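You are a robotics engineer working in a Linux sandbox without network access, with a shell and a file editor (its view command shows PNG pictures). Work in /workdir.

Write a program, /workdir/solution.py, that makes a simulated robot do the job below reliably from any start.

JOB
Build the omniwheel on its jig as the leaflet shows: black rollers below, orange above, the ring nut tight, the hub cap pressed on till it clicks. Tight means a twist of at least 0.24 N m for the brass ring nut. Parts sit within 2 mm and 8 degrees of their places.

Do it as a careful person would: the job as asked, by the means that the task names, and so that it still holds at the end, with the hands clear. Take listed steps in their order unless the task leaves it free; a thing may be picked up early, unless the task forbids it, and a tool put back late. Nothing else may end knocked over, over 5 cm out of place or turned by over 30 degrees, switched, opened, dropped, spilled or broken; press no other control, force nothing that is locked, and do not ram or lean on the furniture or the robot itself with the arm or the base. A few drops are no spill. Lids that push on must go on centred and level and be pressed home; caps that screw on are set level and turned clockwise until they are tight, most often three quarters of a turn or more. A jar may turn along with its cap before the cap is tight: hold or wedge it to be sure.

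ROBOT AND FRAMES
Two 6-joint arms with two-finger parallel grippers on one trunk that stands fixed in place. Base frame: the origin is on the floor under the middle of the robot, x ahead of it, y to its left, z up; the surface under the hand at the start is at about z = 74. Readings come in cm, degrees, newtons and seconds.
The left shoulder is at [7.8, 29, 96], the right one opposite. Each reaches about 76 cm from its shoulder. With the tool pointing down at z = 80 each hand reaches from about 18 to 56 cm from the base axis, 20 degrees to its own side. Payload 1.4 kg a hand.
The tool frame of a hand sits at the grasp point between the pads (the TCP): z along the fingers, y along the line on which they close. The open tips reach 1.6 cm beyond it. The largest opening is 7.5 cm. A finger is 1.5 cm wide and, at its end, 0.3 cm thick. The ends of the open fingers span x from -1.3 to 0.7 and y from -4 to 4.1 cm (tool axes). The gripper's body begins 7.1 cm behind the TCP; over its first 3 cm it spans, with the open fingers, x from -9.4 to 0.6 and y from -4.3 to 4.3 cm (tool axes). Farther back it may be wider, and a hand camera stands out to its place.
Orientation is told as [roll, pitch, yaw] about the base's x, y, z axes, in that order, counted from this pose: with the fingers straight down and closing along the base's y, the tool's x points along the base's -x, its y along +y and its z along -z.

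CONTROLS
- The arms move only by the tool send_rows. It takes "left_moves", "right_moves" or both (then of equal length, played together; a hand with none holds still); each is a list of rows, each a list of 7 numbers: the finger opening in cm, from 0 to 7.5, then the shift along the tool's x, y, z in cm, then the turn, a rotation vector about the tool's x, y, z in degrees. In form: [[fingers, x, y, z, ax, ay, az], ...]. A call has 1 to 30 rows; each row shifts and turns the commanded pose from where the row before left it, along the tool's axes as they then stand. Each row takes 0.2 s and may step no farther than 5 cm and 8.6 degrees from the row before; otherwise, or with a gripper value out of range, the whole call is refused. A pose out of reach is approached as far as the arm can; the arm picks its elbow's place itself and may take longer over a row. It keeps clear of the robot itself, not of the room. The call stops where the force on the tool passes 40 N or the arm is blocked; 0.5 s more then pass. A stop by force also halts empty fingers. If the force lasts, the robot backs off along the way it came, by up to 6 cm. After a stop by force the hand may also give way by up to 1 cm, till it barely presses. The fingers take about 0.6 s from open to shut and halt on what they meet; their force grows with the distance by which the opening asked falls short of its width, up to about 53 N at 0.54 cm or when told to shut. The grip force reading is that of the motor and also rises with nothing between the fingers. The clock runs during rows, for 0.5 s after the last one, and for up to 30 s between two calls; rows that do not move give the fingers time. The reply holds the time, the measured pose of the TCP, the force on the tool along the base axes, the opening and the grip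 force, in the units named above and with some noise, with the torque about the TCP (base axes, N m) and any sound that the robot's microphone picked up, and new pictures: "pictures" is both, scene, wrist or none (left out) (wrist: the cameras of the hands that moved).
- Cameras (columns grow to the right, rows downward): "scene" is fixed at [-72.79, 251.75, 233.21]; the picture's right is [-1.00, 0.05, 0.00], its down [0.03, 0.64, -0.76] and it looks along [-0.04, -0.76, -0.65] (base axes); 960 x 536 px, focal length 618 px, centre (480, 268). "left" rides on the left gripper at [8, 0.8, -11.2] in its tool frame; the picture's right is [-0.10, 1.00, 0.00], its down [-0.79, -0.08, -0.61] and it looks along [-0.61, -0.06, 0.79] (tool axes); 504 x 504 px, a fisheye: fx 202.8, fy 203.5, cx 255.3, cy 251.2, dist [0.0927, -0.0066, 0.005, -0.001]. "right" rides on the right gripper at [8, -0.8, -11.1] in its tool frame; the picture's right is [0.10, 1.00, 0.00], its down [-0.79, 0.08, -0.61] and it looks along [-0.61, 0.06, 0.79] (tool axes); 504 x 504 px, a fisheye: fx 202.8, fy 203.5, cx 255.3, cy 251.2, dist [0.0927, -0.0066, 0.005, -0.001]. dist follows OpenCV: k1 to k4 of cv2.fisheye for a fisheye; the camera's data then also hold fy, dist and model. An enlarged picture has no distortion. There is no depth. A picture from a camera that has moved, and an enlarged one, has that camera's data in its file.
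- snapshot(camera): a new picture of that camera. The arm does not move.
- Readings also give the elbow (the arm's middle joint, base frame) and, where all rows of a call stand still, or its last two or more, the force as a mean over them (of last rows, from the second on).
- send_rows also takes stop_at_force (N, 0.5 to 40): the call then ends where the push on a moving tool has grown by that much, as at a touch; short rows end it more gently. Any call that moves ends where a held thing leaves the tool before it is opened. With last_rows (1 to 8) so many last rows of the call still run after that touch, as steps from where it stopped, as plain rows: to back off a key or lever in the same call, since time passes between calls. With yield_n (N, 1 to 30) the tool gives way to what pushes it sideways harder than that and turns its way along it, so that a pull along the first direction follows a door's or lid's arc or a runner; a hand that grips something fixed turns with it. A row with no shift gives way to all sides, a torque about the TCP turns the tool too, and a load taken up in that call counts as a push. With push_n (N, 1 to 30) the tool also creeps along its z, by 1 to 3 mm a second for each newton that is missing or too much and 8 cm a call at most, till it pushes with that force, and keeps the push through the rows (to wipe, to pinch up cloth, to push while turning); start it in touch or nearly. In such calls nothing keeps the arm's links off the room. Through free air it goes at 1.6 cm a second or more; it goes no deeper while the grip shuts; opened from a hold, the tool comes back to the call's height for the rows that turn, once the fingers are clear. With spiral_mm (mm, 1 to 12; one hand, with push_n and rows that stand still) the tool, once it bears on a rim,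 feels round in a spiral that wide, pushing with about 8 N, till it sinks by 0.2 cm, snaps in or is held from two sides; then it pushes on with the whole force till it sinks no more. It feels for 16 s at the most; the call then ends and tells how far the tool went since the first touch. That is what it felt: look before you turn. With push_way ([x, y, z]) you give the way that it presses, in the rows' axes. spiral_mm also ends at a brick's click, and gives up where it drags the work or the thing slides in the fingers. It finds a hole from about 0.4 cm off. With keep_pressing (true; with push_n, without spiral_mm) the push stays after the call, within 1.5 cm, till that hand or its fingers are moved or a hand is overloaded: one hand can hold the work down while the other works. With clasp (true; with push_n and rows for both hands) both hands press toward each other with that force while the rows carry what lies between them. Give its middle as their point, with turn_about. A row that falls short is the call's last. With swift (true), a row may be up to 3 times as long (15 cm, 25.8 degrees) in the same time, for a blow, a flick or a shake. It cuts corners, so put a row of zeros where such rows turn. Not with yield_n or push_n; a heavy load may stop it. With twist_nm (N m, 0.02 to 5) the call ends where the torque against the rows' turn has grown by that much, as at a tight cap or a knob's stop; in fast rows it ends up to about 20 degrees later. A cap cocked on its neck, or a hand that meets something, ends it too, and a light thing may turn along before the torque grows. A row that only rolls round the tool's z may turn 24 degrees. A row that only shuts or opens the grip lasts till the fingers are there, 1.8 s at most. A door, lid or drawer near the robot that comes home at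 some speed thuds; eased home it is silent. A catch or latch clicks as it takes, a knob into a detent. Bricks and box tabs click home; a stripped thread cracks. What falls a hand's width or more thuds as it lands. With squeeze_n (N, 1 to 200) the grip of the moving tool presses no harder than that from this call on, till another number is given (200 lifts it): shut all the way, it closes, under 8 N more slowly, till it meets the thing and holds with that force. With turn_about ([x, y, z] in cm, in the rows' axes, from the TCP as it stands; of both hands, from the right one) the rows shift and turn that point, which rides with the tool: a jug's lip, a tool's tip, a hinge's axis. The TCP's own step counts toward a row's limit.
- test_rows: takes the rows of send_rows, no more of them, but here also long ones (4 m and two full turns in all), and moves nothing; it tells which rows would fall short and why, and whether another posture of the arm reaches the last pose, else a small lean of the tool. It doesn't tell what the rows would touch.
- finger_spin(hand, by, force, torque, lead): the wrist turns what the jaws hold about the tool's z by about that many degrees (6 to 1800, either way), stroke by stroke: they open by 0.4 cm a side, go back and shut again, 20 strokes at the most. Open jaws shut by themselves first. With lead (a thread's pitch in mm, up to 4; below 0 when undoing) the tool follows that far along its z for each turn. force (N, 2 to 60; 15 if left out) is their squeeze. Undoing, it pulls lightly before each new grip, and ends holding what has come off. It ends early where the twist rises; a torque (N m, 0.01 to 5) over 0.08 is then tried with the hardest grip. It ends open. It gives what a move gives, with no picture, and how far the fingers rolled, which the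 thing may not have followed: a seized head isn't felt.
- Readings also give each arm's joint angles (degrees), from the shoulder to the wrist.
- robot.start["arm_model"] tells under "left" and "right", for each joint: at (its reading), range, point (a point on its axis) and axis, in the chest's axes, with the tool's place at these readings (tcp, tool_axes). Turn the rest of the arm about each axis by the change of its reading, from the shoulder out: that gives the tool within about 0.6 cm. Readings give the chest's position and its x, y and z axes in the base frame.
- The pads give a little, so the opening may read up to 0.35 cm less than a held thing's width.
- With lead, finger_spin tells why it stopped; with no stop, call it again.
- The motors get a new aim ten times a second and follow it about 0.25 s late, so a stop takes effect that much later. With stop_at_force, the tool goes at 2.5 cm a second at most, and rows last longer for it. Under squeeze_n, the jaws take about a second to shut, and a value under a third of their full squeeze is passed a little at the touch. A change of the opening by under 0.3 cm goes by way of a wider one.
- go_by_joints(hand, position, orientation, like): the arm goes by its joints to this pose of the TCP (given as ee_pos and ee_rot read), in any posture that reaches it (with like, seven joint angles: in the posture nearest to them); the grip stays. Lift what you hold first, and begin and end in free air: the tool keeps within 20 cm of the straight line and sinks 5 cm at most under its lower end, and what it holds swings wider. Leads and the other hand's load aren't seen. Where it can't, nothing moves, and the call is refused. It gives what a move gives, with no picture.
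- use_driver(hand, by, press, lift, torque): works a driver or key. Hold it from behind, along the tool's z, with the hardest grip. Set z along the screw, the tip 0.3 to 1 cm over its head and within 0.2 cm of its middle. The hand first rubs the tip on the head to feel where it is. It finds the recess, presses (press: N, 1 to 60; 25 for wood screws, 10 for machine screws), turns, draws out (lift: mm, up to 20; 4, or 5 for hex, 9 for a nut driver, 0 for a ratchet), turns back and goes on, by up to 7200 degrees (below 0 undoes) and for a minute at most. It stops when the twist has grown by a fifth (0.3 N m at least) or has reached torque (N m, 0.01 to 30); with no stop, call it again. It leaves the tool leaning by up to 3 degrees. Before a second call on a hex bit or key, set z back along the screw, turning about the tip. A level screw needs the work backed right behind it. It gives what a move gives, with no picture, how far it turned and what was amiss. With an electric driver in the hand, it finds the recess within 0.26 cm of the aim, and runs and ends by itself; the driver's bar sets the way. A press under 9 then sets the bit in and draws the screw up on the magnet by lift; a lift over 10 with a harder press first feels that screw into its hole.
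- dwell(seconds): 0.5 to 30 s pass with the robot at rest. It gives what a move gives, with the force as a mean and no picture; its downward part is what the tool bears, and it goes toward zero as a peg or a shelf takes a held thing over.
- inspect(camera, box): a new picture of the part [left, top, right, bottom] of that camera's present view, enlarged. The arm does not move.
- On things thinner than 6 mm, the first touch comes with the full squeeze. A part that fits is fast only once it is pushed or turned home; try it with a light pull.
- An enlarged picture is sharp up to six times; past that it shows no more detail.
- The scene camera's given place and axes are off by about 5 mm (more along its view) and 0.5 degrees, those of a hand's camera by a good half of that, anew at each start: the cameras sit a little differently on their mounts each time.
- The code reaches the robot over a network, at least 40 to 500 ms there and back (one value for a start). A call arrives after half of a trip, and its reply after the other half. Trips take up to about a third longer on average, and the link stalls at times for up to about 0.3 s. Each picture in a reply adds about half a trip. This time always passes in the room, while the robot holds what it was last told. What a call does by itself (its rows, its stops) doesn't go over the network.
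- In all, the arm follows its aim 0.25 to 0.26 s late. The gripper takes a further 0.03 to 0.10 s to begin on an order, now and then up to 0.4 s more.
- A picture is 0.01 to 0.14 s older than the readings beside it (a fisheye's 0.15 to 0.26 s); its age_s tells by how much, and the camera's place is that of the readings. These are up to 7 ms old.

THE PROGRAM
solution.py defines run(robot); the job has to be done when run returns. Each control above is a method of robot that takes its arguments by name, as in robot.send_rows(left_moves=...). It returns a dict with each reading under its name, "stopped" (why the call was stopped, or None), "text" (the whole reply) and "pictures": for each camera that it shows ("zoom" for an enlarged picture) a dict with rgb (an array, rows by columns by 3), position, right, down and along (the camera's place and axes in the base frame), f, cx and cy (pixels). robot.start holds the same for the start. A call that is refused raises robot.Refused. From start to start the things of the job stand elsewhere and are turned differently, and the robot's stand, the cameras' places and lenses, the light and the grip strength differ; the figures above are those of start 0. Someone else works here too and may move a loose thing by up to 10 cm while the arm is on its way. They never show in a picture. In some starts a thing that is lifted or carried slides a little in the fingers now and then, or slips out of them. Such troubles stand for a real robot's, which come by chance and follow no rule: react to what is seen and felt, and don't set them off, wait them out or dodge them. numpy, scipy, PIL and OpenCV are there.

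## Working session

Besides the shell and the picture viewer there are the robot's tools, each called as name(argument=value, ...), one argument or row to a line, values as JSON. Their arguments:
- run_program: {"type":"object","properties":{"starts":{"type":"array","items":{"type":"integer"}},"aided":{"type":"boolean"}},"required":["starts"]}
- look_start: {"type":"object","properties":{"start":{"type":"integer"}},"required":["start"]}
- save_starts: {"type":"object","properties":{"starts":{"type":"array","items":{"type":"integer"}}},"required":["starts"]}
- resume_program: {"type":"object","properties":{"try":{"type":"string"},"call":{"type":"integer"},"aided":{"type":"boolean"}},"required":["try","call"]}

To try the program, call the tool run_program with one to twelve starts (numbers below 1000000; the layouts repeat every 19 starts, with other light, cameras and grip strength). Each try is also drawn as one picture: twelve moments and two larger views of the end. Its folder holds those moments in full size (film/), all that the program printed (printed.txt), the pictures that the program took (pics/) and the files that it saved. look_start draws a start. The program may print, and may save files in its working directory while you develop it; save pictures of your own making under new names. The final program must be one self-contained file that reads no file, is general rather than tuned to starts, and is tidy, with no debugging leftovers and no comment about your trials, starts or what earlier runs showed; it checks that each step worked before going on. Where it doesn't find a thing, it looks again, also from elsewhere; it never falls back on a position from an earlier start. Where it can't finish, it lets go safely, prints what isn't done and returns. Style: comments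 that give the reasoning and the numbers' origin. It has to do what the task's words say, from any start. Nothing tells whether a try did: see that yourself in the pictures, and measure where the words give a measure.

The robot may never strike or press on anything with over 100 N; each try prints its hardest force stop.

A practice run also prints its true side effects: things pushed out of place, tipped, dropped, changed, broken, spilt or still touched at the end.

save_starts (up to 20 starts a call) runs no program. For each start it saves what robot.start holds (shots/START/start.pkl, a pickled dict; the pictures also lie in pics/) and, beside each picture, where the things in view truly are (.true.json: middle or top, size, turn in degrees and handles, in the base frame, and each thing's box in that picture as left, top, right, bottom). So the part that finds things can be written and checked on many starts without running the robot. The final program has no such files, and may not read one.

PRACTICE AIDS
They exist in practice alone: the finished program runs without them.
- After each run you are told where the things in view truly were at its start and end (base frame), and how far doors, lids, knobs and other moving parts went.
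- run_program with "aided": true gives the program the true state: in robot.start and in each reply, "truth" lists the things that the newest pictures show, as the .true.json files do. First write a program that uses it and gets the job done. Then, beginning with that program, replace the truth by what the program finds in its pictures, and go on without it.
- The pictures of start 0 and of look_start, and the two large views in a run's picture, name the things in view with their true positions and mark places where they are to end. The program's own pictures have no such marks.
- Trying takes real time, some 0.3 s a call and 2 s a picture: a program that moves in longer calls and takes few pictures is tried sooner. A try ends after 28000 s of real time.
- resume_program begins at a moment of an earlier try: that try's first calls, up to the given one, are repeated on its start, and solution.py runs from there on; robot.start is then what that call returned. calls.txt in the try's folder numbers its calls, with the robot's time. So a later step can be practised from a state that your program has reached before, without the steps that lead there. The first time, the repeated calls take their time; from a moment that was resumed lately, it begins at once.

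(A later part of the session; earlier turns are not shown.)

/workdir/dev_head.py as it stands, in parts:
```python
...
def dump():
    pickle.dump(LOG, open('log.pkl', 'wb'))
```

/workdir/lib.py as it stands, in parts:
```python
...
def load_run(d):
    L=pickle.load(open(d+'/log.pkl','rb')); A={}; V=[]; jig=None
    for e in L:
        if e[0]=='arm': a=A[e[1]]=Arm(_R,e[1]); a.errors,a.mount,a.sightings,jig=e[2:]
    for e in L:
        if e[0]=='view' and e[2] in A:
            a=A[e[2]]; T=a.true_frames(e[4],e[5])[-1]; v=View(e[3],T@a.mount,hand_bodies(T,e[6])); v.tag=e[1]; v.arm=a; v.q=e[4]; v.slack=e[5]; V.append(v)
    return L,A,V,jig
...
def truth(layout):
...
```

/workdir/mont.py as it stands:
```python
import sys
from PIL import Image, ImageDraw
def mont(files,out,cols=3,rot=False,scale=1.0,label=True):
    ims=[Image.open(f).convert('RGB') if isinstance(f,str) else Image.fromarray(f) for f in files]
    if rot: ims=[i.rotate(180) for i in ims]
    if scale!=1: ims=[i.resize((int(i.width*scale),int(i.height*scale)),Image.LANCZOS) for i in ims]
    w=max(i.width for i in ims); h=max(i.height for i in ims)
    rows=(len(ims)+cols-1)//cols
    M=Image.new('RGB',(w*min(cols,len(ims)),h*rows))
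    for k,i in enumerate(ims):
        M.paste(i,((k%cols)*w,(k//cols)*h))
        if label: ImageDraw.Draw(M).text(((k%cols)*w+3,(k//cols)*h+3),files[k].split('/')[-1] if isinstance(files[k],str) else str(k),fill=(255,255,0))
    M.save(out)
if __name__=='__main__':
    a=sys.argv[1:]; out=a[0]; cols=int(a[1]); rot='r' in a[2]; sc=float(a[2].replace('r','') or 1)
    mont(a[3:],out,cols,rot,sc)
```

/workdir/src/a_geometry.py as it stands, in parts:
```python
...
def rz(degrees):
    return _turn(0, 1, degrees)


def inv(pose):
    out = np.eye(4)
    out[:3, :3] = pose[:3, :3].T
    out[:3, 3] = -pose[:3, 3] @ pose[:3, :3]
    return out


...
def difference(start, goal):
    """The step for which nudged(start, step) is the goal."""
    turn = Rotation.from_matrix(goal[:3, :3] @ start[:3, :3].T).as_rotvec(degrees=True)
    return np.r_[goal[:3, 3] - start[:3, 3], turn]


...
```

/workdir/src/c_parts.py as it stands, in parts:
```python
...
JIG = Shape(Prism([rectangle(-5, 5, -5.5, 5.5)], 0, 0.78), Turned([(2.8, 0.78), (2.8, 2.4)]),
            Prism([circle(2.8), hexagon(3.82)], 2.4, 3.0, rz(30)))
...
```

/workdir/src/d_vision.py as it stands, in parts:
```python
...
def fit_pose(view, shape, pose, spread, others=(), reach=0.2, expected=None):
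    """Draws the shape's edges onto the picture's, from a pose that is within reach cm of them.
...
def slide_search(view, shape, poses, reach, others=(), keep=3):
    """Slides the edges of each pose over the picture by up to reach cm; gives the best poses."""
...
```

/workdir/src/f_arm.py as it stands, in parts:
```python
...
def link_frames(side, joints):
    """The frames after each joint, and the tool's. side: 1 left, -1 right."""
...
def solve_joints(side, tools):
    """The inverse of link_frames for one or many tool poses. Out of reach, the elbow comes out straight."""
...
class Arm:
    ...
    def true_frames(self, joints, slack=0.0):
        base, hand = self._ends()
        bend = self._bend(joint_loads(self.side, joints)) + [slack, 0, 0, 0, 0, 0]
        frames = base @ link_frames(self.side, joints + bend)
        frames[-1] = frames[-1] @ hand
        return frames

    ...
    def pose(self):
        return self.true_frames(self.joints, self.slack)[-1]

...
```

```bash
cd /workdir && cat src/b_shapes.py src/c_parts.py src/c_zhand.py
```

```text
# ---------------------------------------------------------------- solid models

EDGE_STEP = 0.1     # spacing of the points on a model's edges


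class Section:
    """A flat figure (first loop: outline, further loops: holes) with a table of distances."""
    CELL, BORDER = 0.02, 1.5

    def __init__(self, loops):
        self.low = loops[0].min(0) - self.BORDER
        size = ((loops[0].max(0) + self.BORDER - self.low) / self.CELL).astype(int) + 1
        mask = np.zeros(size[::-1], np.uint8)
        cv2.fillPoly(mask, [np.int32((loop - self.low) / self.CELL * 16) for loop in loops], 1, shift=4)
        self.table = self.CELL * (cv2.distanceTransform(1 - mask, cv2.DIST_L2, 5)
                                  - cv2.distanceTransform(mask, cv2.DIST_L2, 5) + 0.5)

    def distance(self, u, v):
        rows, columns = self.table.shape
        column = np.clip((u - self.low[0]) / self.CELL + 0.5, 0, columns - 1).astype(int)
        row = np.clip((v - self.low[1]) / self.CELL + 0.5, 0, rows - 1).astype(int)
        return self.table[row, column]


def along_path(corners):
    """Evenly spaced points on a chain of straight lines: rows of place and direction."""
    legs = np.diff(corners, axis=0)
    ends = np.r_[0, np.cumsum(norm(legs))]
    count = max(1, round(ends[-1] / EDGE_STEP))
    way = (np.arange(count) + 0.5) * ends[-1] / count
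    leg = np.searchsorted(ends, way) - 1
    directions = unit(legs)[leg]
    return np.c_[corners[leg] + directions * (way - ends[leg])[:, None], directions]


def around_loop(loop, z):
    return along_path(np.c_[np.r_[loop, loop[:1]], np.full(len(loop) + 1, z)])


def polar(radius, degrees):
    angles = np.radians(degrees)
    return radius * np.c_[np.cos(angles), np.sin(angles)]


def circle(radius):
    return polar(radius, np.arange(0, 360, 5))


def hexagon(across_flats):
    """Two of its flats face along x."""
    return polar(across_flats / np.sqrt(3), np.arange(30, 360, 60))


def rectangle(x0, x1, y0, y1):
    return np.array([[x0, y0], [x1, y0], [x1, y1], [x0, y1]], float)


class Prism:
    """A flat figure drawn out along z."""

    def __init__(self, loops, bottom, top, frame=np.eye(4)):
        self.section, self.bottom, self.top, self.frame = Section(loops), bottom, top, frame
        edges = [around_loop(loop, z) for loop in loops for z in (bottom, top)]
        for loop in loops:
            sides = unit(loop - np.roll(loop, 1, 0))
            sharp = (sides * np.roll(sides, -1, 0)).sum(1) < 0.8
            edges += [along_path(np.array([[x, y, bottom], [x, y, top]])) for x, y in loop[sharp]]
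        self.edges = np.vstack(edges)

    def distance(self, points):
        x, y, z = np.moveaxis(points, -1, 0)
        return np.maximum(self.section.distance(x, y), np.maximum(self.bottom - z, z - self.top))

    def outline(self, eye):
        return np.zeros((0, 6))


class Turned:
    """A body of revolution about z, from its outer profile of (radius, z) and its bore's radius."""

    def __init__(self, profile, bore=0.0, frame=np.eye(4)):
        profile = np.array(profile, float)
        self.frame = frame
        (first, bottom), (last, top) = profile[0], profile[-1]
        inner = bore or -1.0
        self.section = Section([np.r_[profile, [[inner, top], [inner, bottom]]]])
        rings = [(first, bottom), (last, top)] + ([(bore, bottom), (bore, top)] if bore else [])
        self.edges = np.vstack([around_loop(circle(radius), z) for radius, z in rings])
        self.flank = along_path(profile)

    def distance(self, points):
        x, y, z = np.moveaxis(points, -1, 0)
        return self.section.distance(np.hypot(x, y), z)

    def outline(self, eye):
        """Where the lines of sight from the eye graze the flank."""
        r, z, dr, dz = self.flank.T
        cosine = (r + dr / dz * (eye[2] - z)) / max(np.hypot(eye[0], eye[1]), 1e-6)
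        grazed = np.abs(cosine) < 0.9
        sides = []
        for sign in (-1, 1):
            angle = np.arctan2(eye[1], eye[0]) + sign * np.arccos(np.clip(cosine, -1, 1))
            c, s = np.cos(angle), np.sin(angle)
            points = np.c_[r * c, r * s, z]
            directions = unit(np.cross(np.c_[dz * c, dz * s, -dr], eye - points))
            sides.append(np.c_[points, directions][grazed])
        return np.vstack(sides)


class Lofted:
    """A body whose cross-sections are rectangles, from rows of (z, x0, x1, y0, y1) with rising z."""

    def __init__(self, sections, frame=np.eye(4)):
        self.sections, self.frame = np.array(sections, float), frame
        rings = np.array([np.c_[rectangle(*row[1:]), np.full(4, row[0])] for row in self.sections])
        self.edges = np.vstack([along_path(rings[:, corner]) for corner in range(4)]
                               + [around_loop(rings[-1, :, :2], rings[-1, 0, 2])])

    def bounds(self, z):
        return [np.interp(z, self.sections[:, 0], column) for column in self.sections.T[1:]]

    def distance(self, points):
        x, y, z = np.moveaxis(points, -1, 0)
        x0, x1, y0, y1 = self.bounds(z)
        return np.max([x0 - x, x - x1, y0 - y, y - y1, self.sections[0, 0] - z, z - self.sections[-1, 0]], axis=0)

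    def outline(self, eye):
        return np.zeros((0, 6))

    def skin(self, heights, spacings):
        """Points round the cross-sections at these heights."""
        points = []
        for z, spacing in np.broadcast(heights, spacings):
            corners = np.c_[rectangle(*self.bounds(z)), np.full(4, z)]
            for a, b in zip(corners, np.roll(corners, 1, 0)):
                points.extend(np.linspace(a, b, int(np.ceil(norm(b - a) / spacing)), endpoint=False))
        return np.array(points)


def moved_edges(pose, edges):
    return np.c_[apply(pose, edges[:, :3]), edges[:, 3:] @ pose[:3, :3].T]


class Shape:
    """A union of solids. The unseen ones take up room, but their edges aren't looked for."""

    def __init__(self, *solids, unseen=()):
        self.solids = (*solids, *unseen)
        edges = np.vstack([moved_edges(solid.frame, solid.edges) for solid in solids])
        self.middle = (edges[:, :3].min(0) + edges[:, :3].max(0)) / 2
        self.radius = norm(edges[:, :3] - self.middle).max()
        # Where two solids merely join, half or all of a small ring round the edge is inside.
        first = unit(np.cross(edges[:, 3:], [0.36, 0.48, 0.8]))
        second = np.cross(edges[:, 3:], first)
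        ring = np.stack([edges[:, :3] + a * first + b * second for a, b in polar(0.12, np.arange(0, 360, 10))])
        buried = (self.distance(ring) < 0).mean(0)
        self.edges = edges[(np.abs(buried - 0.5) > 0.08) & (buried < 0.85)]

    def distance(self, points):
        """Signed distance from the surface; exact enough up to Section.BORDER."""
        return np.min([solid.distance(apply(inv(solid.frame), points)) for solid in self.solids], axis=0)

    def edges_from(self, eye):
        outlines = [moved_edges(solid.frame, solid.outline(apply(inv(solid.frame), eye))) for solid in self.solids]
        return np.vstack([self.edges] + outlines)


def clearance(points, bodies):
    """Each point's distance from the nearest of the bodies, which are pairs of shape and pose."""
    gaps = np.full(points.shape[:-1], Section.BORDER)
    for shape, pose in bodies:
        offset = points - apply(pose, shape.middle)
        near = np.einsum("...i,...i", offset, offset) < (shape.radius + Section.BORDER) ** 2
        if near.any():
            gaps[near] = np.minimum(gaps[near], shape.distance(apply(inv(pose), points[near])))
    return gaps


# ---------------------------------------------------------------- the parts, measured in close-up pictures

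DISC_RADIUS, POCKET_FLOOR, POCKET_HALF = 4.8, 2.855, 1.2
AXLE_RADIUS, SLOT_HALF, SLOT_END, SLOT_DEPTH = 4.0, 0.3, 1.68, 0.46
BORE = 2.25


def star(slots, turned=0):
    """A disc's outline: six pockets, the first along x, with or without the slots for the pins."""
    wall = [(POCKET_FLOOR, POCKET_HALF)]
    if slots:
        inner, outer = AXLE_RADIUS - SLOT_HALF, AXLE_RADIUS + SLOT_HALF
        wall += [(inner, POCKET_HALF), (inner, SLOT_END), (outer, SLOT_END), (outer, POCKET_HALF)]
    wall = np.array(wall)
    corner = np.degrees(np.arcsin(POCKET_HALF / DISC_RADIUS))
    next_wall = (wall[::-1] * [1, -1]) @ rz(60)[:2, :2].T
    sixth = np.r_[wall, polar(DISC_RADIUS, np.linspace(corner, 60 - corner, 9)), next_wall]
    return [np.vstack([sixth @ rz(turned + 60 * k)[:2, :2].T for k in range(6)]), hexagon(BORE)]


def slotted_layer(bottom, top, turned=0):
    return Prism(star(False, turned), bottom, top - SLOT_DEPTH), Prism(star(True, turned), top - SLOT_DEPTH, top)


JIG = Shape(Prism([rectangle(-5, 5, -5.5, 5.5)], 0, 0.78), Turned([(2.8, 0.78), (2.8, 2.4)]),
            Prism([circle(2.8), hexagon(3.82)], 2.4, 3.0, rz(30)))
GREY = Shape(*slotted_layer(0, 1.3))
WHITE = Shape(Prism(star(False), 0, 0.85), *slotted_layer(0.85, 2.15, 30))
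BLUE = Shape(Prism(star(False, 30), 0, 0.9), Prism([circle(1.9), hexagon(BORE)], 0.9, 2.5))
HUB = Shape(Prism([hexagon(3.4)], 0, 0.55), Prism([hexagon(2.2)], 0.55, 5.45), Turned([(0.77, 5.45), (0.77, 8.2), (0.65, 8.35)]))
# A roller's axis is its x. The steel pins mirror their surroundings, so only the barrel's edges are matched.
BARREL = Turned([(1 - 0.13 * (z / 1.1) ** 2, z) for z in np.linspace(-1.1, 1.1, 12)], frame=ry(90))
ROLLER = Shape(BARREL, unseen=[Turned([(0.18, -1.6), (0.18, 1.6)], frame=ry(90))])
NUT = Shape(Turned([(1.68, 0), (1.68, 0.9)], 0.835))
CAP = Shape(Turned([(1.2, 0), (1.2, 1.1), (1.04, 1.28)]))
RACK = Shape(Prism([rectangle(-5.6, 5.6, -7.2, 7.2)], 0, 0.4),
             *[Prism([rectangle(x - 0.2, x + 0.2, -6, 6)], 0.4, 1.1) for x in (-4.3, -1.5, 1.5, 4.3)])


# ---------------------------------------------------------------- the hand, in its tool frame

TIP = 1.6
# A finger with its pad at y = 0, fitted to the hand cameras' pictures: a wedge whose back slopes by 41 degrees.
FINGER_SOLID = Lofted([(-5.4, -6.52, 0.6, 0.32, 2.505), (-0.98, -2.85, 0.6, 0.069, 0.717), (TIP, -0.62, 0.6, 0, 0.277)])
FINGER_ROOT = Lofted([(-8.0, -9.4, 0.7, 0.3, 2.9), (-6.2, -9.4, 0.7, 0.3, 2.9), (-5.4, -6.5, 0.6, 0.3, 2.5)])
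FINGER = Shape(FINGER_SOLID, unseen=[FINGER_ROOT])
PALM = Shape(Lofted([(-11, -9.4, 0.9, -4.5, 4.5), (-6.9, -9.4, 0.9, -4.5, 4.5)]),      # the gripper's body
             Lofted([(-27, -7.8, -1.0, -3.4, 3.4), (-11, -7.8, -1.0, -3.4, 3.4)]))     # the wrist
CAMERA_BOX = Shape(Lofted([(-15, -1, 10.2, -2.6, 2.6), (-12, 5.5, 10.5, -2.6, 2.6), (-9.8, 8, 9.7, -2.6, 2.6)]))
FINGER_SKIN = np.r_[FINGER_SOLID.skin([TIP, 1.3, 0.9, 0.5, 0, -0.5, -1, -1.8, -2.7, -3.6, -4.5],
                                      [0.25, 0.3, 0.4, 0.5, 0.5, 0.6, 0.7, 0.9, 1, 1, 1]),
                    FINGER_ROOT.skin([-5.4, -6.2, -8], 1.2)]
PALM_SKIN = np.r_[PALM.solids[0].skin([-6.9, -9, -11], 1.5), PALM.solids[1].skin(np.arange(-27, -11, 2.6), 2.3),
                  [(x, y, -6.9) for x in np.arange(-8, 0.5, 1.2) for y in (-1.2, 0, 1.2)],
                  CAMERA_BOX.solids[0].skin([-15, -13.5, -12, -11, -9.8], 1.8)]
MIRROR = np.diag([1.0, -1.0, 1.0, 1.0])


def hand_bodies(tool, gap):
    """The parts of a hand that can stand in its own camera's view."""
    return [(FINGER, tool @ shift(y=gap / 2)), (FINGER, tool @ MIRROR @ shift(y=gap / 2)), (PALM, tool)]


def finger_skin(gap):
    one = FINGER_SKIN + [0, gap / 2, 0]
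    return np.r_[one, one * [1, -1, 1]]
```

```bash
cd /workdir && cat src/d_vision.py src/e_colours.py
```

```text
# ---------------------------------------------------------------- pictures

class Camera:
    """A picture's lens at a pose (x right, y down, z ahead)."""

    def __init__(self, picture, pose):
        self.pose = pose
        self.focal = np.array([picture["f"], picture.get("fy", picture["f"])])
        self.centre = np.array([picture["cx"], picture["cy"]]) - 0.5
        self.fisheye = picture.get("dist")
        self.size = np.array(picture["rgb"].shape[1::-1])

    def _bent(self, angle):
        return angle * np.polyval(np.r_[self.fisheye[::-1], 1], angle ** 2)

    def pixels(self, points):
        local = apply(inv(self.pose), points)
        if self.fisheye is None:
            return self.centre + self.focal * local[..., :2] / np.maximum(local[..., 2:], 1e-3)
        angle = np.arctan2(norm(local[..., :2]), local[..., 2])
        return self.centre + self.focal * unit(local[..., :2]) * self._bent(np.minimum(angle, 1.6))[..., None]

    def rays(self, pixels):
        flat = (np.asarray(pixels, float) - self.centre) / self.focal
        if self.fisheye is not None:
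            angles = np.linspace(0, 1.5, 300)
            flat = unit(flat) * np.tan(np.interp(norm(flat), self._bent(angles), angles))[..., None]
        return unit(np.concatenate([flat, np.ones_like(flat[..., :1])], -1)) @ self.pose[:3, :3].T

    def on_plane(self, pixels, z):
        rays, eye = self.rays(pixels), self.pose[:3, 3]
        return eye + rays * (z - eye[2]) / np.minimum(rays[..., 2:], -1e-3)

    def shows(self, pixels, border=3):
        return ((pixels > border) & (pixels < self.size - 1 - border)).all(-1)

    def scale_at(self, point):
        """Pixels per cm."""
        return self.focal[0] / norm(point - self.pose[:3, 3])


class View(Camera):
    """A picture with its camera. hand: the bodies of the hand that carries the camera."""

    def __init__(self, picture, pose, hand=()):
        super().__init__(picture, pose)
        self.rgb, self.hand = picture["rgb"], list(hand)
        self.smooth = cv2.GaussianBlur(self.rgb.astype(np.float32), (0, 0), 0.9)
        # Slopes are scaled by the brightness round about, so that edges in the shade count too.
        gain = 1 / np.sqrt(cv2.GaussianBlur(self.smooth.mean(2), (0, 0), 6) + 10)[..., None]
        self.slope_x = cv2.Sobel(self.smooth, cv2.CV_32F, 1, 0) / 8 * gain
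        self.slope_y = cv2.Sobel(self.smooth, cv2.CV_32F, 0, 1) / 8 * gain

    def move(self, motion):
        self.pose = motion @ self.pose
        self.hand = [(shape, motion @ pose) for shape, pose in self.hand]

    def edge_strength(self, pixels, normals):
        """Colour change along the normals, less part of that across them. pixels: n x m x 2."""
        grid = pixels.astype(np.float32)
        dx, dy = (cv2.remap(slope, grid, None, cv2.INTER_LINEAR) for slope in (self.slope_x, self.slope_y))
        nx, ny = normals[:, None, :1], normals[:, None, 1:]
        return norm(dx * nx + dy * ny), norm(dx * ny - dy * nx)


FAINT_EDGE = 0.22   # slope at which an edge counts by half; the cameras' grain gives about 0.08
SIGHT_STEPS = np.cumsum(np.linspace(0.08, 0.45, 44))


def edge_weight(along, across):
    square = np.maximum(along ** 2 - 3 * across ** 2, 0)
    return square / (along ** 2 + FAINT_EDGE ** 2)


def visible_edges(view, shape, pose, others=(), most=700):
    """The shape's edges (in its own frame) that neither it nor the other bodies hide."""
    eye = view.pose[:3, 3]
    edges = shape.edges_from(apply(inv(pose), eye))
    edges = edges[view.shows(view.pixels(apply(pose, edges[:, :3])))]
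    if len(edges) > most:
        edges = edges[np.linspace(0, len(edges) - 1, most).astype(int)]
    points = apply(pose, edges[:, :3])
    sight = points[:, None] + unit(eye - points)[:, None] * SIGHT_STEPS[:, None]
    return edges[(clearance(sight, [(shape, pose), *view.hand, *others]) > -0.025).all(1)]


def projected(view, edges, pose):
    """Pixels of the edge points and the edges' normals in the picture."""
    edges = moved_edges(pose, edges)
    pixels = view.pixels(edges[:, :3])
    return pixels, unit(view.pixels(edges[:, :3] + 0.01 * edges[:, 3:]) - pixels)[:, ::-1] * [1, -1]


def edge_candidates(view, pixels, normals, reach):
    """For each point, offsets along its normal and a weight that is above zero at edges only."""
    offsets = np.arange(-np.ceil(reach) - 1, np.ceil(reach) + 2)
    along, across = view.edge_strength(pixels[:, None] + normals[:, None] * offsets[:, None], normals)
    before, here, after = along[:, :-2], along[:, 1:-1], along[:, 2:]
    peak = (here > before) & (here >= after)
    fraction = np.where(peak, (after - before) / np.maximum(2 * (2 * here - before - after), 1e-9), 0)
    return offsets[1:-1] + fraction, peak * edge_weight(here, across[:, 1:-1])


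class Fit:
    """A fitted pose. support: the share of the visible edges that the picture bears out."""

    def __init__(self, pose, support=0.0, count=0, information=np.zeros((6, 6))):
        self.pose, self.support, self.count, self.information = pose, support, count, information


def fit_pose(view, shape, pose, spread, others=(), reach=0.2, expected=None):
    """Draws the shape's edges onto the picture's, from a pose that is within reach cm of them.

    spread: how far the pose may lie off the expected one, as six standard deviations in the outer
    axes or as their covariance. Each model point weighs all picture edges near it, within a
    window that narrows from round to round.
    """
    expected = pose if expected is None else expected
    spread = np.asarray(spread, float)
    prior = np.linalg.inv(spread) if spread.ndim == 2 else np.diag(spread ** -2)
    widest = max(2.0, reach * view.scale_at(apply(pose, shape.middle)))
    for round_, window in enumerate(np.r_[np.geomspace(widest, 1.0, 7), 1.0]):
        if round_ % 3 == 0:
            edges = visible_edges(view, shape, pose, others)
            if len(edges) < 12:
                return Fit(pose)
        pixels, normals = projected(view, edges, pose)
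        offsets, strengths = edge_candidates(view, pixels, normals, 3 * window)
        slopes = np.stack([((view.pixels(apply(nudged(pose, step), edges[:, :3])) - pixels) * normals).sum(1)
                           for step in 0.01 * np.eye(6)], 1) / 0.01
        step, so_far = np.zeros(6), difference(expected, pose)
        for _ in range(5):
            nearness = strengths * np.exp(-0.5 * ((offsets - (slopes @ step)[:, None]) / window) ** 2)
            weights = nearness / (nearness.sum(1, keepdims=True) + 0.2) / window ** 2
            information = slopes.T @ (slopes * weights.sum(1, keepdims=True))
            step = np.linalg.solve(information + prior, slopes.T @ (weights * offsets).sum(1) - prior @ so_far)
        pose = nudged(pose, step)
    return Fit(pose, nearness.max(1).mean(), len(edges), information)


def slide_search(view, shape, poses, reach, others=(), keep=3):
    """Slides the edges of each pose over the picture by up to reach cm; gives the best poses."""
    middle = apply(poses[0], shape.middle)
    scale = view.scale_at(middle)
    cell = max(2, round(0.1 * scale))
    span = int(reach * scale / cell) + 1
    maps = []
    for nx, ny in polar(1, np.arange(0, 180, 22.5)).astype(np.float32):
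        along = norm(view.slope_x * nx + view.slope_y * ny)
        weight = edge_weight(along / 2, norm(view.slope_x * ny - view.slope_y * nx) / 2)
        small = cv2.resize(weight, None, fx=1 / cell, fy=1 / cell, interpolation=cv2.INTER_AREA)
        # Taking off the wider surroundings keeps clutter from attracting the model.
        maps.append(np.pad(cv2.GaussianBlur(small, (0, 0), 0.8) - 0.7 * cv2.GaussianBlur(small, (0, 0), 4), span + 1))
    windows = np.lib.stride_tricks.sliding_window_view(np.array(maps), (2 * span + 1,) * 2, axis=(1, 2))
    found = []
    for pose in poses:
        edges = visible_edges(view, shape, pose, others, most=350)
        if len(edges) < 12:
            continue
        pixels, normals = projected(view, edges, pose)
        layer = np.round(np.degrees(np.arctan2(normals[:, 1], normals[:, 0])) / 22.5).astype(int) % 8
        column, row = ((pixels + 0.5) / cell).astype(int).T + 1
        score = windows[layer, row, column].mean(0)
        down, right = np.array(np.unravel_index(score.argmax(), score.shape)) - span
        middle = apply(pose, shape.middle)
        there = view.on_plane(view.pixels(middle) + cell * np.array([right, down]), middle[2])
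        found.append((score.max(), shift(*(there - middle)) @ pose))
    return [pose for _, pose in sorted(found, key=lambda entry: -entry[0])[:keep]]


# ---------------------------------------------------------------- colours, and the table seen from above

TABLE_TINT = np.array([0.76, 1.0, 0.88])    # the green mat's colour, where the white disc is neutral
GRID_STEP = 0.5
GRID_X, GRID_Y = np.arange(10, 92, GRID_STEP), np.arange(-62, 62, GRID_STEP)
GRID = np.stack(np.meshgrid(GRID_X, GRID_Y, [TABLE_Z], indexing="ij"), -1)[:, :, 0]
LEVELS = np.arange(0.9, 10, 1.0)            # heights over the table at which the pictures are laid together


def blurred(image, pixels):
    return cv2.GaussianBlur(image.astype(np.float32), (0, 0), pixels)


def mat_colour(view):
    """The mat's colour in a wide picture. It stands for the light and the camera's colour cast."""
    pixels = view.pixels(GRID[24:130:2, 36:-36:2]).reshape(-1, 2)
    column, row = pixels[view.shows(pixels)].astype(int).T
    colours = view.smooth[row, column]
    return np.median(colours[(colours[:, 1] > 1.08 * colours[:, 0]) & (colours[:, 1] > 50)], axis=0)


def colour_masks(view, mat):
    """Where the picture has each of the parts' colours. The limits lie halfway between their measured values."""
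    hue, saturation, value = cv2.split(cv2.cvtColor(np.float32(view.smooth / mat * TABLE_TINT), cv2.COLOR_RGB2HSV))
    hue = wrapped(hue - 150) + 150
    green = (np.abs(hue - 150) < 22) & (saturation > 0.15) & (value > 0.4)
    light = (cv2.blur(value * green, (71, 71)) + 0.01) / (cv2.blur(np.float32(green), (71, 71)) + 0.01)
    value = value / light
    plain = ~green & (saturation < 0.3)
    vivid = saturation > 0.42
    return {"green": green,
            "black": plain & (value < 0.58),
            "dark": plain & (value < 0.85),
            "steel": plain & (value > 0.58),
            "grey": plain & (value > 0.7) & (np.abs(hue - 225) < 45) & (saturation > 0.04),
            "white": plain & (value > 1.15) & (saturation < 0.07),
            "red": vivid & (hue < 10),
            "orange": vivid & (hue >= 10) & (hue < 32),
            "brass": vivid & (hue >= 32) & (hue < 70),
            "blue": vivid & (np.abs(hue - 219) < 20)}


def open_sight(view):
    """The part of a wide picture that is neither the hand itself nor the lens's rim."""
    mask = np.zeros(view.size[::-1], np.uint8)
    cv2.circle(mask, tuple(int(v) for v in view.size // 2), int(view.size[0] * 0.485), 1, -1)
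    for shape, pose in view.hand:
        for solid in shape.solids:
            hull = cv2.convexHull(np.int32(view.pixels(apply(pose, solid.edges[:, :3]))))
            cv2.fillConvexPoly(mask, hull, 0)
    return cv2.erode(mask, np.ones((7, 7), np.uint8))


def from_above(view, masks, height):
    """The masks as they fall on the plane at this height over the table."""
    pixels = np.float32(view.pixels(GRID + [0, 0, height]))
    return [cv2.remap(np.float32(mask), pixels, None, cv2.INTER_LINEAR) for mask in masks]


def ring_mean(image, inner, outer):
    """The mean over a ring round each place of a picture from above."""
    steps = np.arange(-int(outer / GRID_STEP), int(outer / GRID_STEP) + 1) * GRID_STEP
    radius = np.hypot(*np.meshgrid(steps, steps))
    ring = np.float32((radius >= inner) & (radius <= outer))
    return cv2.filter2D(image, -1, ring / ring.sum())


def peaks(score, apart, least):
    """Places on the table where the score tops its surroundings, the best first."""
    size = 2 * round(apart / GRID_STEP) + 1
    score = blurred(score, 0.7)
    top = (score == cv2.dilate(score, np.ones((size, size), np.uint8))) & (score > least)
    return GRID[top][np.argsort(-score[top])]
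```

```bash
cd /workdir && for s in 30 0 23; do cat runs/012_start$s/printed.txt | head -20; done; cat > t13.py <<'EOF'
from lib import *
d=sys.argv[1]
L,A,V,jig=load_run(d)
# attach the raw readings
raw=[];last=None
for e in L:
    if e[0]=='call': last=e[4]
    if e[0]=='view': raw.append(last)
out=[]
for v,r in zip(V,raw):
    if v.tag=='wide': continue
    a=v.arm; P=[]
    for e in (range(-9,16,3) if v.tag[0]=='e' else (-2,0,2)):
        P.append(v.pose@inv(a.true_frames(v.q+[0,0,e,0,0,0])[-1]@a.mount)@jig)
    if v.tag[0]=='r': P=[p@rz(y) for p in P for y in (-4,0,4)]
    Q=slide_search(v,JIG,P,5)
    if not Q: print(v.tag,'none'); continue
    f=max([fit_pose(v,JIG,p,[2,2,2,5,5,5],reach=.4) for p in Q],key=lambda f:f.support)
    f=fit_pose(v,JIG,f.pose,[5,5,5,20,20,20],reach=.15)
    q=np.delete(r[a.name+'_joint angles'],2) if a.name+'_joint angles' in r else v.q
    out.append(dict(arm=a.name,side=a.side,tag=v.tag,q=q,vq=v.q,slack=v.slack,support=f.support,cam_in_jig=inv(f.pose)@v.pose,mount=a.mount,told=a.told_mount,info=f.information,pose=f.pose))
    T=jig@inv(f.pose)@v.pose@inv(a.mount)
    print(a.name[0],'%-12s'%v.tag,round(f.support,2),q.round(1),difference(link_frames(a.side,q)[-1],T),(solve_joints(a.side,T)-q).round(1))
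pickle.dump((out,jig),open(d+'/fits.pkl','wb'))
EOF
python t13.py runs/012_start30 > my/a30.txt & python t13.py runs/012_start0 > my/a0.txt; wait; python t13.py runs/012_start23 > my/a23.txt; cat my/a0.txt; python -c "
from lib import *
for l in (0,11,4): print([(n,c,y) for n,c,y in truth(l) if 'jig' in n])"
```

```text
left fingers 0.79 [-0.16 -0.06 -0.22 -0.24 -0.18  0.01]
jig 0.75 [46.68 10.75 73.03] [ 0.    0.   -0.97  0.85  3.13 -0.02]
right fingers 0.83 [ 0.3   0.07 -0.04 -0.23 -0.23  0.26]
jig 0.81 [44.39  7.64 71.12] [-2.29 -3.11 -2.88 -2.75  8.37 -0.12]
left fingers 0.84 [-0.16  0.02 -0.24 -0.27 -0.73  0.26]
jig 0.74 [47.09 10.07 73.35] [ 0.    0.   -0.65  0.29  1.86 -0.01]
right fingers 0.79 [ 0.18  0.1  -0.08  0.04 -0.57  0.03]
jig 0.76 [49.35 11.98 75.31] [ 2.26  1.9   1.31  2.36 -2.85 -3.7 ]
left fingers 0.82 [ 0.    0.15 -0.25  0.16 -0.71 -0.09]
jig 0.82 [48.03 -0.94 74.04] [ 0.    0.    0.04 -1.14 -0.53 -0.01]
right fingers 0.81 [ 0.01  0.09 -0.15 -0.41 -0.61 -0.26]
jig 0.71 [48.84  1.54 74.59] [ 0.8   2.48  0.59  2.48 -1.67 -1.76]
l jig          0.74 [29.3 25.4 75.4 56.3 91.   4.7] [-1.    0.37  0.2   0.22 -0.93  0.15] [ 0.5 -3.2  4.3 -1.7  0.9  0.4]
l r @14.2      0.66 [  18.4   15.1   91.    36.4   65.1 -107.1] [-1.41 -0.12  0.45  1.62 -1.8   0.36] [ 1.7 -3.8  4.2 -1.7  2.9  0.3]
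l r @17.5      0.76 [ 28.    3.8  99.9  74.6  72.4 -80.3] [-1.13 -0.67  0.21  0.13 -1.18  0.24] [ 2.7 -2.6  2.2 -1.5  0.8  3. ]
l r @21.1      0.77 [ 17.7  10.5  86.1  55.7  89.4 -39.1] [-1.51 -0.15  0.39  0.99 -0.78 -0.06] [ 1.6 -3.4  3.4 -0.4  1.8  0.8]
l r @24.2      0.75 [ 18.8   5.6  93.4  54.2 110.3   3.7] [-1.58 -0.11  0.34  1.25  0.08  0.26] [ 1.7 -2.5  2.   1.5  1.9  1.4]
l r @27.3      0.73 [ 13.   17.  106.   29.8  67.3   5.3] [-1.22  0.03  0.15  0.99 -1.38  0.46] [ 1.  -3.6  4.3 -2.1  1.8  0.8]
l r @29.6      0.67 [ 19.3  13.7 108.1  20.   78.3   6. ] [-0.92  0.03 -0.1   1.48 -0.72  0.65] [ 1.3 -2.   2.6 -0.8  2.5  0.5]
l r @32.5      0.75 [ 16.5  13.3  82.1  70.3 102.1   9. ] [-1.58 -0.33  0.31  0.77 -0.24 -0.15] [ 1.7 -3.1  3.1  0.3  1.2  1.4]
l r @35.5      0.71 [16.3 11.1 81.3 56.5 72.1 12.9] [-1.28 -0.22  0.09  1.48 -1.46  0.63] [ 1.9 -3.6  4.  -1.7  2.9  1.2]
l r @38.6      0.77 [-4.7 20.2 84.2 55.7 82.  17.3] [-1.93  0.03  0.23  1.06 -0.84  0.22] [ 0.2 -5.2  6.4 -2.1  1.1  0. ]
l r @41.7      0.71 [-20.    5.7 121.7  57.3  70.   19.6] [-1.84 -0.54  0.25  0.53 -1.39 -0.03] [-0.3 -5.6  5.  -0.7  0.  -0.3]
l r @45.4      0.69 [ 23.1  12.2 113.9  10.9 100.2  34.2] [-1.17  0.12 -0.05  1.96 -0.19  0.71] [ 1.5 -1.9  2.1  0.5  2.9  0.4]
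l r @49.0      0.74 [-15.2  16.2  88.7  70.3  75.2  40.3] [-1.94 -0.27  0.21  0.81 -0.91 -0.04] [-0.2 -5.3  5.9 -1.6  0.5 -0.3]
l r @51.9      0.67 [  4.9  16.1 113.   23.8  81.4  49.4] [-1.54 -0.04 -0.16  1.09 -0.89  0.4 ] [ 0.9 -3.6  5.  -2.3  1.6  0.6]
l r @55.2      0.77 [-19.    8.4 117.7  56.2  71.8  71.6] [-1.85 -0.52  0.15  0.57 -1.01 -0.12] [-0.1 -5.1  5.1 -1.1  0.2 -0.2]
l r @58.1      0.78 [ 0.5 32.8 81.3 72.8 62.6 83.2] [-1.04 -0.29  0.68  1.55 -0.57  0.21] [ 0.9 -3.5  3.1 -0.8  1.4  1.5]
l r @61.5      0.69 [ 25.5  37.4  65.7  65.8 106.6  91.4] [-0.87  0.13  0.22  0.79  1.35  0.43] [ 0.4 -0.4 -0.1  2.3  0.3  0.8]
l r @64.4      0.77 [ 16.4   7.3 109.   61.4  97.2  91.7] [-1.39 -0.2   0.19 -0.22  0.28 -0.38] [ 1.  -2.6  2.4  0.4 -0.3  0.6]
l r @67.5      0.74 [ -8.6  20.9 103.2  34.4  67.4 102.5] [-1.85 -0.02  0.04  1.41 -0.69  0.45] [ 0.1 -4.6  5.9 -2.2  1.4  0. ]
l e80 @76.3    0.74 [25.9 33.  79.8 47.2 90.2  0. ] [-1.12  0.22 -0.    0.69 -1.4   0.24] [ 0.9 -3.4  5.5 -3.   1.6  0.6]
l e65 @82.1    0.7 [25.9 40.5 64.8 54.8 90.2  0. ] [-0.81  0.16 -0.17  1.13 -0.77  0.23] [ 0.8 -2.3  4.3 -2.2  1.6  0.5]
l e55 @87.5    0.72 [25.9 45.8 55.3 59.5 90.  -0.2] [-0.7   0.33 -0.4   0.71 -0.61  0.08] [ 0.3 -2.7  5.7 -3.2  1.   0.1]
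l e47 @92.9    0.71 [25.9 49.8 46.2 63.9 90.   0.2] [-0.79  0.37 -0.41  0.65 -0.82  0.18] [ 0.3 -4.   8.1 -4.6  1.1  0.2]
l e40 @98.1    0.73 [25.8 53.2 39.7 67.2 90.  -0.1] [-0.83  0.27 -0.39  0.97 -0.95  0.19] [ 0.6 -4.7  9.4 -5.2  1.5  0.3]
l e33 @103.3   0.72 [25.9 56.6 33.4 70.4 90.  -0. ] [-0.77  0.27 -0.4   1.06 -0.76  0.05] [ 0.5 -5.  10.3 -5.5  1.4  0.1]
l e26 @108.5   0.72 [25.9 59.4 26.3 73.8 90.  -0. ] [-0.76  0.24 -0.43  1.18 -0.75  0.02] [ 0.6 -6.2 12.9 -6.8  1.5  0.1]
l e40 @113.9   0.72 [25.9 53.  39.9 67.1 90.   0.4] [-0.83  0.26 -0.43  1.03 -0.92  0.23] [ 0.6 -4.5  9.3 -5.2  1.5  0.3]
l e55 @119.3   0.71 [25.9 45.5 54.6 60.  90.   0. ] [-0.75  0.27 -0.39  0.68 -0.62  0.04] [ 0.4 -2.9  5.9 -3.3  1.   0.1]
l e70 @124.9   0.7 [25.9 38.2 69.5 52.5 90.   0. ] [-1.11  0.16  0.04  1.01 -1.28  0.15] [ 1.  -3.4  5.6 -2.9  1.8  0.6]
r jig          0.76 [29.8 25.9 75.5 56.4 91.6  4.9] [-0.1  -1.53 -0.59 -2.9   3.76  3.56] [-1.6  2.8 -3.5  5.3 -1.1 -5.1]
r r @141.1     0.68 [  50.    25.    70.    52.5   87.  -103.1] [-0.38 -0.9  -1.23 -6.63  1.65  3.26] [-0.1  2.9 -4.2  7.6  1.  -4.4]
r r @143.6     0.63 [ 42.7  22.1  81.9  52.7  74.4 -93. ] [-0.15 -1.53 -1.24 -4.02  2.73  3.53] [-1.6  2.3 -2.2  6.1 -0.7 -5.4]
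r r @146.7     0.65 [ 21.   14.4 117.9   9.4  60.3 -64.8] [ 0.32 -0.83 -1.39 -2.4   3.92  3.57] [-1.8  4.6 -5.7  8.7 -2.3 -5.8]
r r @150.0     0.64 [ 12.4  33.6  77.5  45.4  64.5 -23.7] [-0.   -0.42 -0.76 -1.11  3.88  3.52] [-0.6  5.3 -7.9  8.5 -1.2 -4.4]
r r @152.8     0.67 [ 13.3   7.7 124.   10.7  76.   -6.5] [ 0.27 -1.04 -1.16 -1.72  4.15  3.46] [-2.1  4.5 -4.8  6.1 -2.5 -5.2]
r r @156.5     0.73 [38.3 22.7 68.  54.5 60.6 -6. ] [-0.06 -1.65 -1.2  -3.52  2.66  3.09] [-1.6  3.1 -3.8  7.7 -1.5 -5.4]
r r @160.0     0.65 [16.2 39.3 72.  48.6 68.5 -3.5] [-0.13 -0.68 -0.69 -1.43  3.78  3.49] [-0.7  5.1 -7.8  8.3 -0.9 -4.4]
r r @162.5     0.68 [ 13.   18.6 105.1  30.2  67.5   5.5] [-0.05 -0.79 -0.72 -1.53  3.85  3.51] [-1.1  4.3 -5.5  7.2 -1.2 -4.8]
r r @164.8     0.67 [ 19.3  12.6 108.3  20.5  78.8   6.1] [ 0.09 -1.06 -1.18 -2.47  4.    3.38] [-1.7  3.9 -4.5  6.2 -2.1 -4.8]
r r @167.2     0.68 [ 13.6  18.3 107.2  27.5  79.4   6.4] [-0.01 -0.87 -0.69 -1.66  4.18  3.68] [-1.2  4.1 -5.3  6.6 -1.4 -4.9]
r r @169.7     0.68 [ -2.4  15.8 113.1  32.4  68.4  13.2] [ 0.17 -0.45 -0.25 -0.16  4.17  3.45] [-0.6  4.9 -6.7  7.5 -0.8 -4.3]
r r @172.2     0.68 [  9.1  12.  106.6  31.9  72.2  14.5] [ 0.07 -0.76 -0.76 -1.37  4.16  3.33] [-1.2  4.6 -5.6  6.7 -1.4 -4.6]
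r r @175.4     0.77 [22.5 23.6 67.  58.3 61.5 32.4] [-0.1  -0.99 -0.96 -2.6   3.25  2.98] [-1.   4.6 -6.4  8.  -0.8 -4.7]
r r @178.5     0.66 [44.2 23.9 91.2 30.9 75.3 35.9] [-0.14 -2.12 -1.4  -4.16  2.3   3.44] [-1.9  1.7 -1.5  5.7 -1.5 -5.5]
r r @182.2     0.71 [11.6 46.2 66.6 73.6 65.4 59.1] [ 0.12 -0.44  0.04 -0.8   3.3   3.46] [ -0.2   6.1 -10.3   9.2   0.7  -3.9]
r r @184.9     0.74 [ 11.3  18.8 103.1  51.4  77.4  60.3] [-0.1  -0.7  -0.14 -1.37  4.1   3.72] [-0.7  4.4 -5.9  6.7  0.2 -4.6]
r r @187.9     0.75 [37.9 36.4 79.3 62.9 88.1 85.1] [-0.25 -1.74  0.02 -3.9   3.52  3.66] [-1.2  2.9 -4.8  7.2  1.1 -4.8]
r r @191.0     0.74 [16.2 16.7 79.7 66.9 72.8 90.1] [-0.19 -0.56 -0.68 -2.35  3.82  3.55] [-0.6  4.8 -6.3  7.2  0.2 -4.5]
r e80 @199.8   0.71 [44.4 33.3 79.3 47.4 90.2 -0.2] [ 0.02 -2.17 -0.64 -4.06  3.06  3.61] [-1.8  1.6 -1.8  5.1 -0.8 -5.4]
r e65 @205.6   0.68 [44.3 41.  63.8 55.4 90.1 -0. ] [-0.09 -2.1  -0.69 -4.12  2.98  3.66] [-1.5  1.7 -2.   5.3 -0.6 -5.2]
r e55 @210.9   0.68 [44.4 45.5 55.2 59.5 90.1  0.1] [-0.11 -2.04 -0.73 -4.15  2.96  3.7 ] [-1.4  2.  -2.5  5.5 -0.6 -5.1]
r e47 @216.3   0.68 [44.3 49.  47.6 63.2 90.1  0. ] [-0.19 -2.03 -0.78 -4.22  2.94  3.66] [-1.2  2.1 -2.6  5.6 -0.5 -5. ]
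r e40 @221.5   0.69 [44.3 53.8 38.3 68.1 90.1 -0. ] [-0.32 -2.07 -0.85 -4.23  2.9   3.64] [-1.1  1.8 -1.9  5.2 -0.4 -4.9]
r e33 @226.7   0.69 [44.2 56.3 33.  70.6 89.9 -0. ] [-0.49 -2.14 -0.88 -4.25  2.87  3.66] [-1.1  0.8 -0.1  4.3 -0.4 -4.8]
r e26 @232.1   0.69 [44.4 60.6 23.6 74.1 90.4 -0. ] [-0.98 -2.66 -1.39 -4.26  2.82  3.59] [-1.1 -5.6 13.3 -2.7 -0.5 -4.8]
r e40 @237.7   0.69 [44.3 52.2 40.1 67.4 90.1  0.1] [-0.35 -1.99 -0.88 -4.26  2.99  3.76] [-1.1  2.  -2.4  5.5 -0.5 -4.9]
r e55 @243.3   0.68 [44.4 45.1 54.7 59.7 90.   0.1] [-0.2  -1.96 -0.74 -4.15  2.98  3.82] [-1.3  2.  -2.5  5.5 -0.7 -5.1]
r e70 @249.1   0.68 [44.3 38.2 69.9 52.1 90.  -0.2] [-0.17 -1.98 -0.73 -4.08  3.06  3.88] [-1.4  1.8 -1.9  5.2 -0.8 -5.3]
[]
[]
[]
```

```bash
cd /workdir && cat my/a30.txt | cut -c1-150 | grep "^r"; grep -il jig shots/0/pics/*.true.json; python - <<'EOF'
import json,glob
for l in (0,11,4):
    for f in sorted(glob.glob('/workdir/shots/%d/pics/*.true.json'%l))[:3]:
        j=json.load(open(f)); j=j if isinstance(j,list) else next(v for v in j.values() if isinstance(v,list))
        print(l,f[-22:],sorted(set(t['name'] for t in j)))
EOF
```

```text
r jig          0.81 [29.4 25.5 76.1 55.8 91.3  5.1] [-1.56  1.67  1.39  2.25 -7.45 -0.02] [ 4.  -8.3 10.3 -9.4  3.6  2.8]
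r r @157.6     0.74 [  50.    24.5   69.9   52.7   87.2 -103.4] [-3.41  2.74  2.65  2.85 -6.68 -0.28] [ 7.3 -4.3  4.3 -6.2  7.4  3.9]
r r @160.5     0.74 [ 42.8  22.3  82.3  52.9  74.5 -93. ] [-2.1   2.1   1.88  3.43 -6.15  0.34] [ 5.  -6.1  7.  -8.5  3.8  3.4]
r r @164.1     0.75 [ 21.4  14.8 118.    8.1  60.4 -64. ] [-1.66  1.34  2.04  1.77 -6.79 -0.25] [ 3.6 -7.   8.1 -9.1  3.4  2.4]
r r @167.9     0.75 [ 12.1  33.5  77.8  45.7  64.4 -24.2] [-1.29  1.28  1.    0.2  -7.28  0.12] [  2.6  -8.8  12.8 -11.8   2.4   1.7]
r r @171.8     0.76 [ 50.5  19.1  94.9  31.4  84.1 -14.9] [-2.51  2.15  2.    4.6  -5.54 -0.17] [ 5.6 -5.4  5.8 -7.5  4.9  3.5]
r r @175.8     0.73 [ 12.9   7.  125.2   9.2  75.8  -6.9] [-1.25  0.83  1.96  0.73 -7.19 -0.24] [ 2.7 -8.1  7.5 -6.9  2.7  1.5]
r r @180.0     0.8 [37.9 22.9 67.8 54.9 59.7 -6.5] [-2.14  1.72  1.55  3.32 -6.31 -0.64] [  4.5  -7.8   9.7 -10.5   4.4   3.5]
r r @184.0     0.77 [15.9 39.1 71.7 48.8 68.7 -2.9] [-1.41  1.38  1.02  0.29 -7.45  0.07] [  2.9  -9.4  13.9 -12.3   2.9   1.9]
r r @186.9     0.76 [ 13.2  18.  106.4  28.9  67.3   5.1] [-1.23  1.05  1.34  0.14 -7.25 -0.01] [ 2.9 -7.9  8.8 -8.5  2.9  1.7]
r r @189.7     0.76 [ 19.6  12.7 108.1  20.6  79.    6.3] [-1.4   1.08  2.12  1.38 -6.97 -0.55] [ 3.1 -7.7  7.5 -7.2  3.4  1.9]
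r r @192.8     0.74 [ 13.4  18.8 106.6  28.   79.5   6.8] [-1.08  1.04  1.52  0.23 -7.31  0.08] [ 2.8 -7.8  8.7 -8.2  2.8  1.5]
r r @195.5     0.76 [  9.8  13.1 105.7  31.5  73.2  14.3] [-1.16  0.82  1.69 -0.25 -7.05 -0.12] [ 2.4 -8.1  7.7 -6.9  2.7  1.3]
r r @199.1     0.82 [21.5 23.6 66.7 59.1 60.4 32.2] [-1.89  1.38  1.32  0.96 -7.26 -0.64] [  3.7  -9.2  11.3 -10.4   4.1   2.7]
r r @202.8     0.72 [44.2 22.7 91.  31.1 75.2 35.6] [-2.53  2.24  2.    3.17 -6.   -0.91] [ 5.7 -5.8  5.9 -7.3  5.9  3.9]
r r @206.9     0.76 [11.7 46.6 67.8 72.6 66.4 59.7] [-1.61  1.13 -0.13 -1.28 -7.61  1.37] [  3.   -9.6  14.6 -12.8   2.9   1.9]
r r @210.2     0.79 [ 11.4  18.2 104.   50.9  77.   60.7] [-1.11  0.96  0.68 -0.95 -7.58  0.72] [ 3.2 -8.1  8.6 -8.   3.   2. ]
r r @213.5     0.82 [15.9 16.8 80.  65.7 72.5 90.2] [-1.48  1.15  1.37 -0.41 -7.34 -0.06] [ 3.5 -8.1  8.2 -7.7  3.7  2.5]
r r @217.1     0.84 [ 44.   18.1  79.   40.1  88.8 102.3] [-2.83  2.59  2.75  2.49 -5.87 -1.09] [ 6.6 -3.7  2.3 -4.2  7.3  3.5]
r e80 @226.8   0.78 [45.1 33.7 79.6 47.3 90.2  0. ] [-2.02  2.23  1.19  3.78 -6.64  0.08] [ 4.9 -6.4  8.7 -9.4  4.   3.5]
r e65 @233.1   0.79 [45.2 40.5 64.8 54.6 89.9 -0.1] [-2.21  2.33  1.21  3.78 -6.71  0.14] [  4.9  -7.3  10.9 -10.7   4.1   3.4]
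r e55 @239.2   0.8 [45.1 46.4 53.4 60.5 89.9 -0.1] [-2.41  2.4   1.13  3.81 -6.74  0.33] [  4.9  -8.7  13.8 -12.4   4.    3.2]
r e47 @245.2   0.78 [45.1 49.7 46.4 63.8 90.  -0.1] [-2.45  2.37  1.1   3.86 -6.7   0.32] [  4.8  -9.7  16.1 -13.6   3.9   3.2]
r e40 @251.1   0.78 [45.1 53.5 39.3 67.4 90.   0.2] [-2.53  2.29  1.04  3.88 -6.68  0.31] [  4.7 -11.3  19.5 -15.4   3.9   3.1]
r e33 @256.9   0.78 [45.1 55.7 35.4 69.3 90.  -0.3] [-2.66  2.14  0.89  3.79 -6.69  0.31] [  4.7 -12.8  22.6 -17.    3.9   3.1]
r e26 @262.7   0.77 [45.1 58.4 26.7 72.9 90.   0. ] [-3.04  1.73  0.76  3.89 -6.59  0.19] [  4.7 -17.   31.  -21.3   3.9   3.1]
r e40 @268.7   0.78 [45.1 54.8 37.9 68.6 90.2 -0.1] [-2.47  2.2   0.94  3.82 -6.67  0.24] [  4.6 -11.7  20.4 -15.9   3.8   3.2]
r e55 @275.0   0.79 [45.1 45.2 53.9 59.9 89.9 -0.1] [-2.26  2.32  1.15  3.77 -6.64  0.08] [  4.7  -8.3  13.2 -12.    4.1   3.2]
r e70 @281.4   0.79 [45.1 38.2 69.8 52.  89.9 -0. ] [-2.12  2.27  1.19  3.75 -6.65  0.07] [  4.8  -6.9  10.  -10.2   4.1   3.4]
0 ics/000_left.true.json ['black barrel roller', 'blue top disc', 'brass ring nut', 'grey lower disc', 'orange barrel roller', 'wheel hub', 'white middle disc']
0 cs/000_right.true.json ['black barrel roller', 'blue top disc', 'brass ring nut', 'grey lower disc', 'orange barrel roller', 'wheel hub', 'white middle disc']
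0 cs/000_scene.true.json ['black barrel roller', 'blue top disc', 'brass ring nut', 'grey lower disc', 'orange barrel roller', 'wheel hub', 'white middle disc']
11 ics/000_left.true.json ['black barrel roller', 'blue top disc', 'grey lower disc', 'orange barrel roller', 'wheel hub', 'white middle disc']
11 cs/000_right.true.json ['black barrel roller', 'blue top disc', 'grey lower disc', 'orange barrel roller', 'wheel hub', 'white middle disc']
11 cs/000_scene.true.json ['black barrel roller', 'blue top disc', 'grey lower disc', 'orange barrel roller', 'wheel hub', 'white middle disc']
4 ics/000_left.true.json ['black barrel roller', 'blue top disc', 'grey lower disc', 'orange barrel roller', 'wheel hub', 'white middle disc']
4 cs/000_right.true.json ['black barrel roller', 'blue top disc', 'grey lower disc', 'orange barrel roller', 'wheel hub', 'white middle disc']
4 cs/000_scene.true.json ['black barrel roller', 'blue top disc', 'grey lower disc', 'orange barrel roller', 'wheel hub', 'white middle disc']
```

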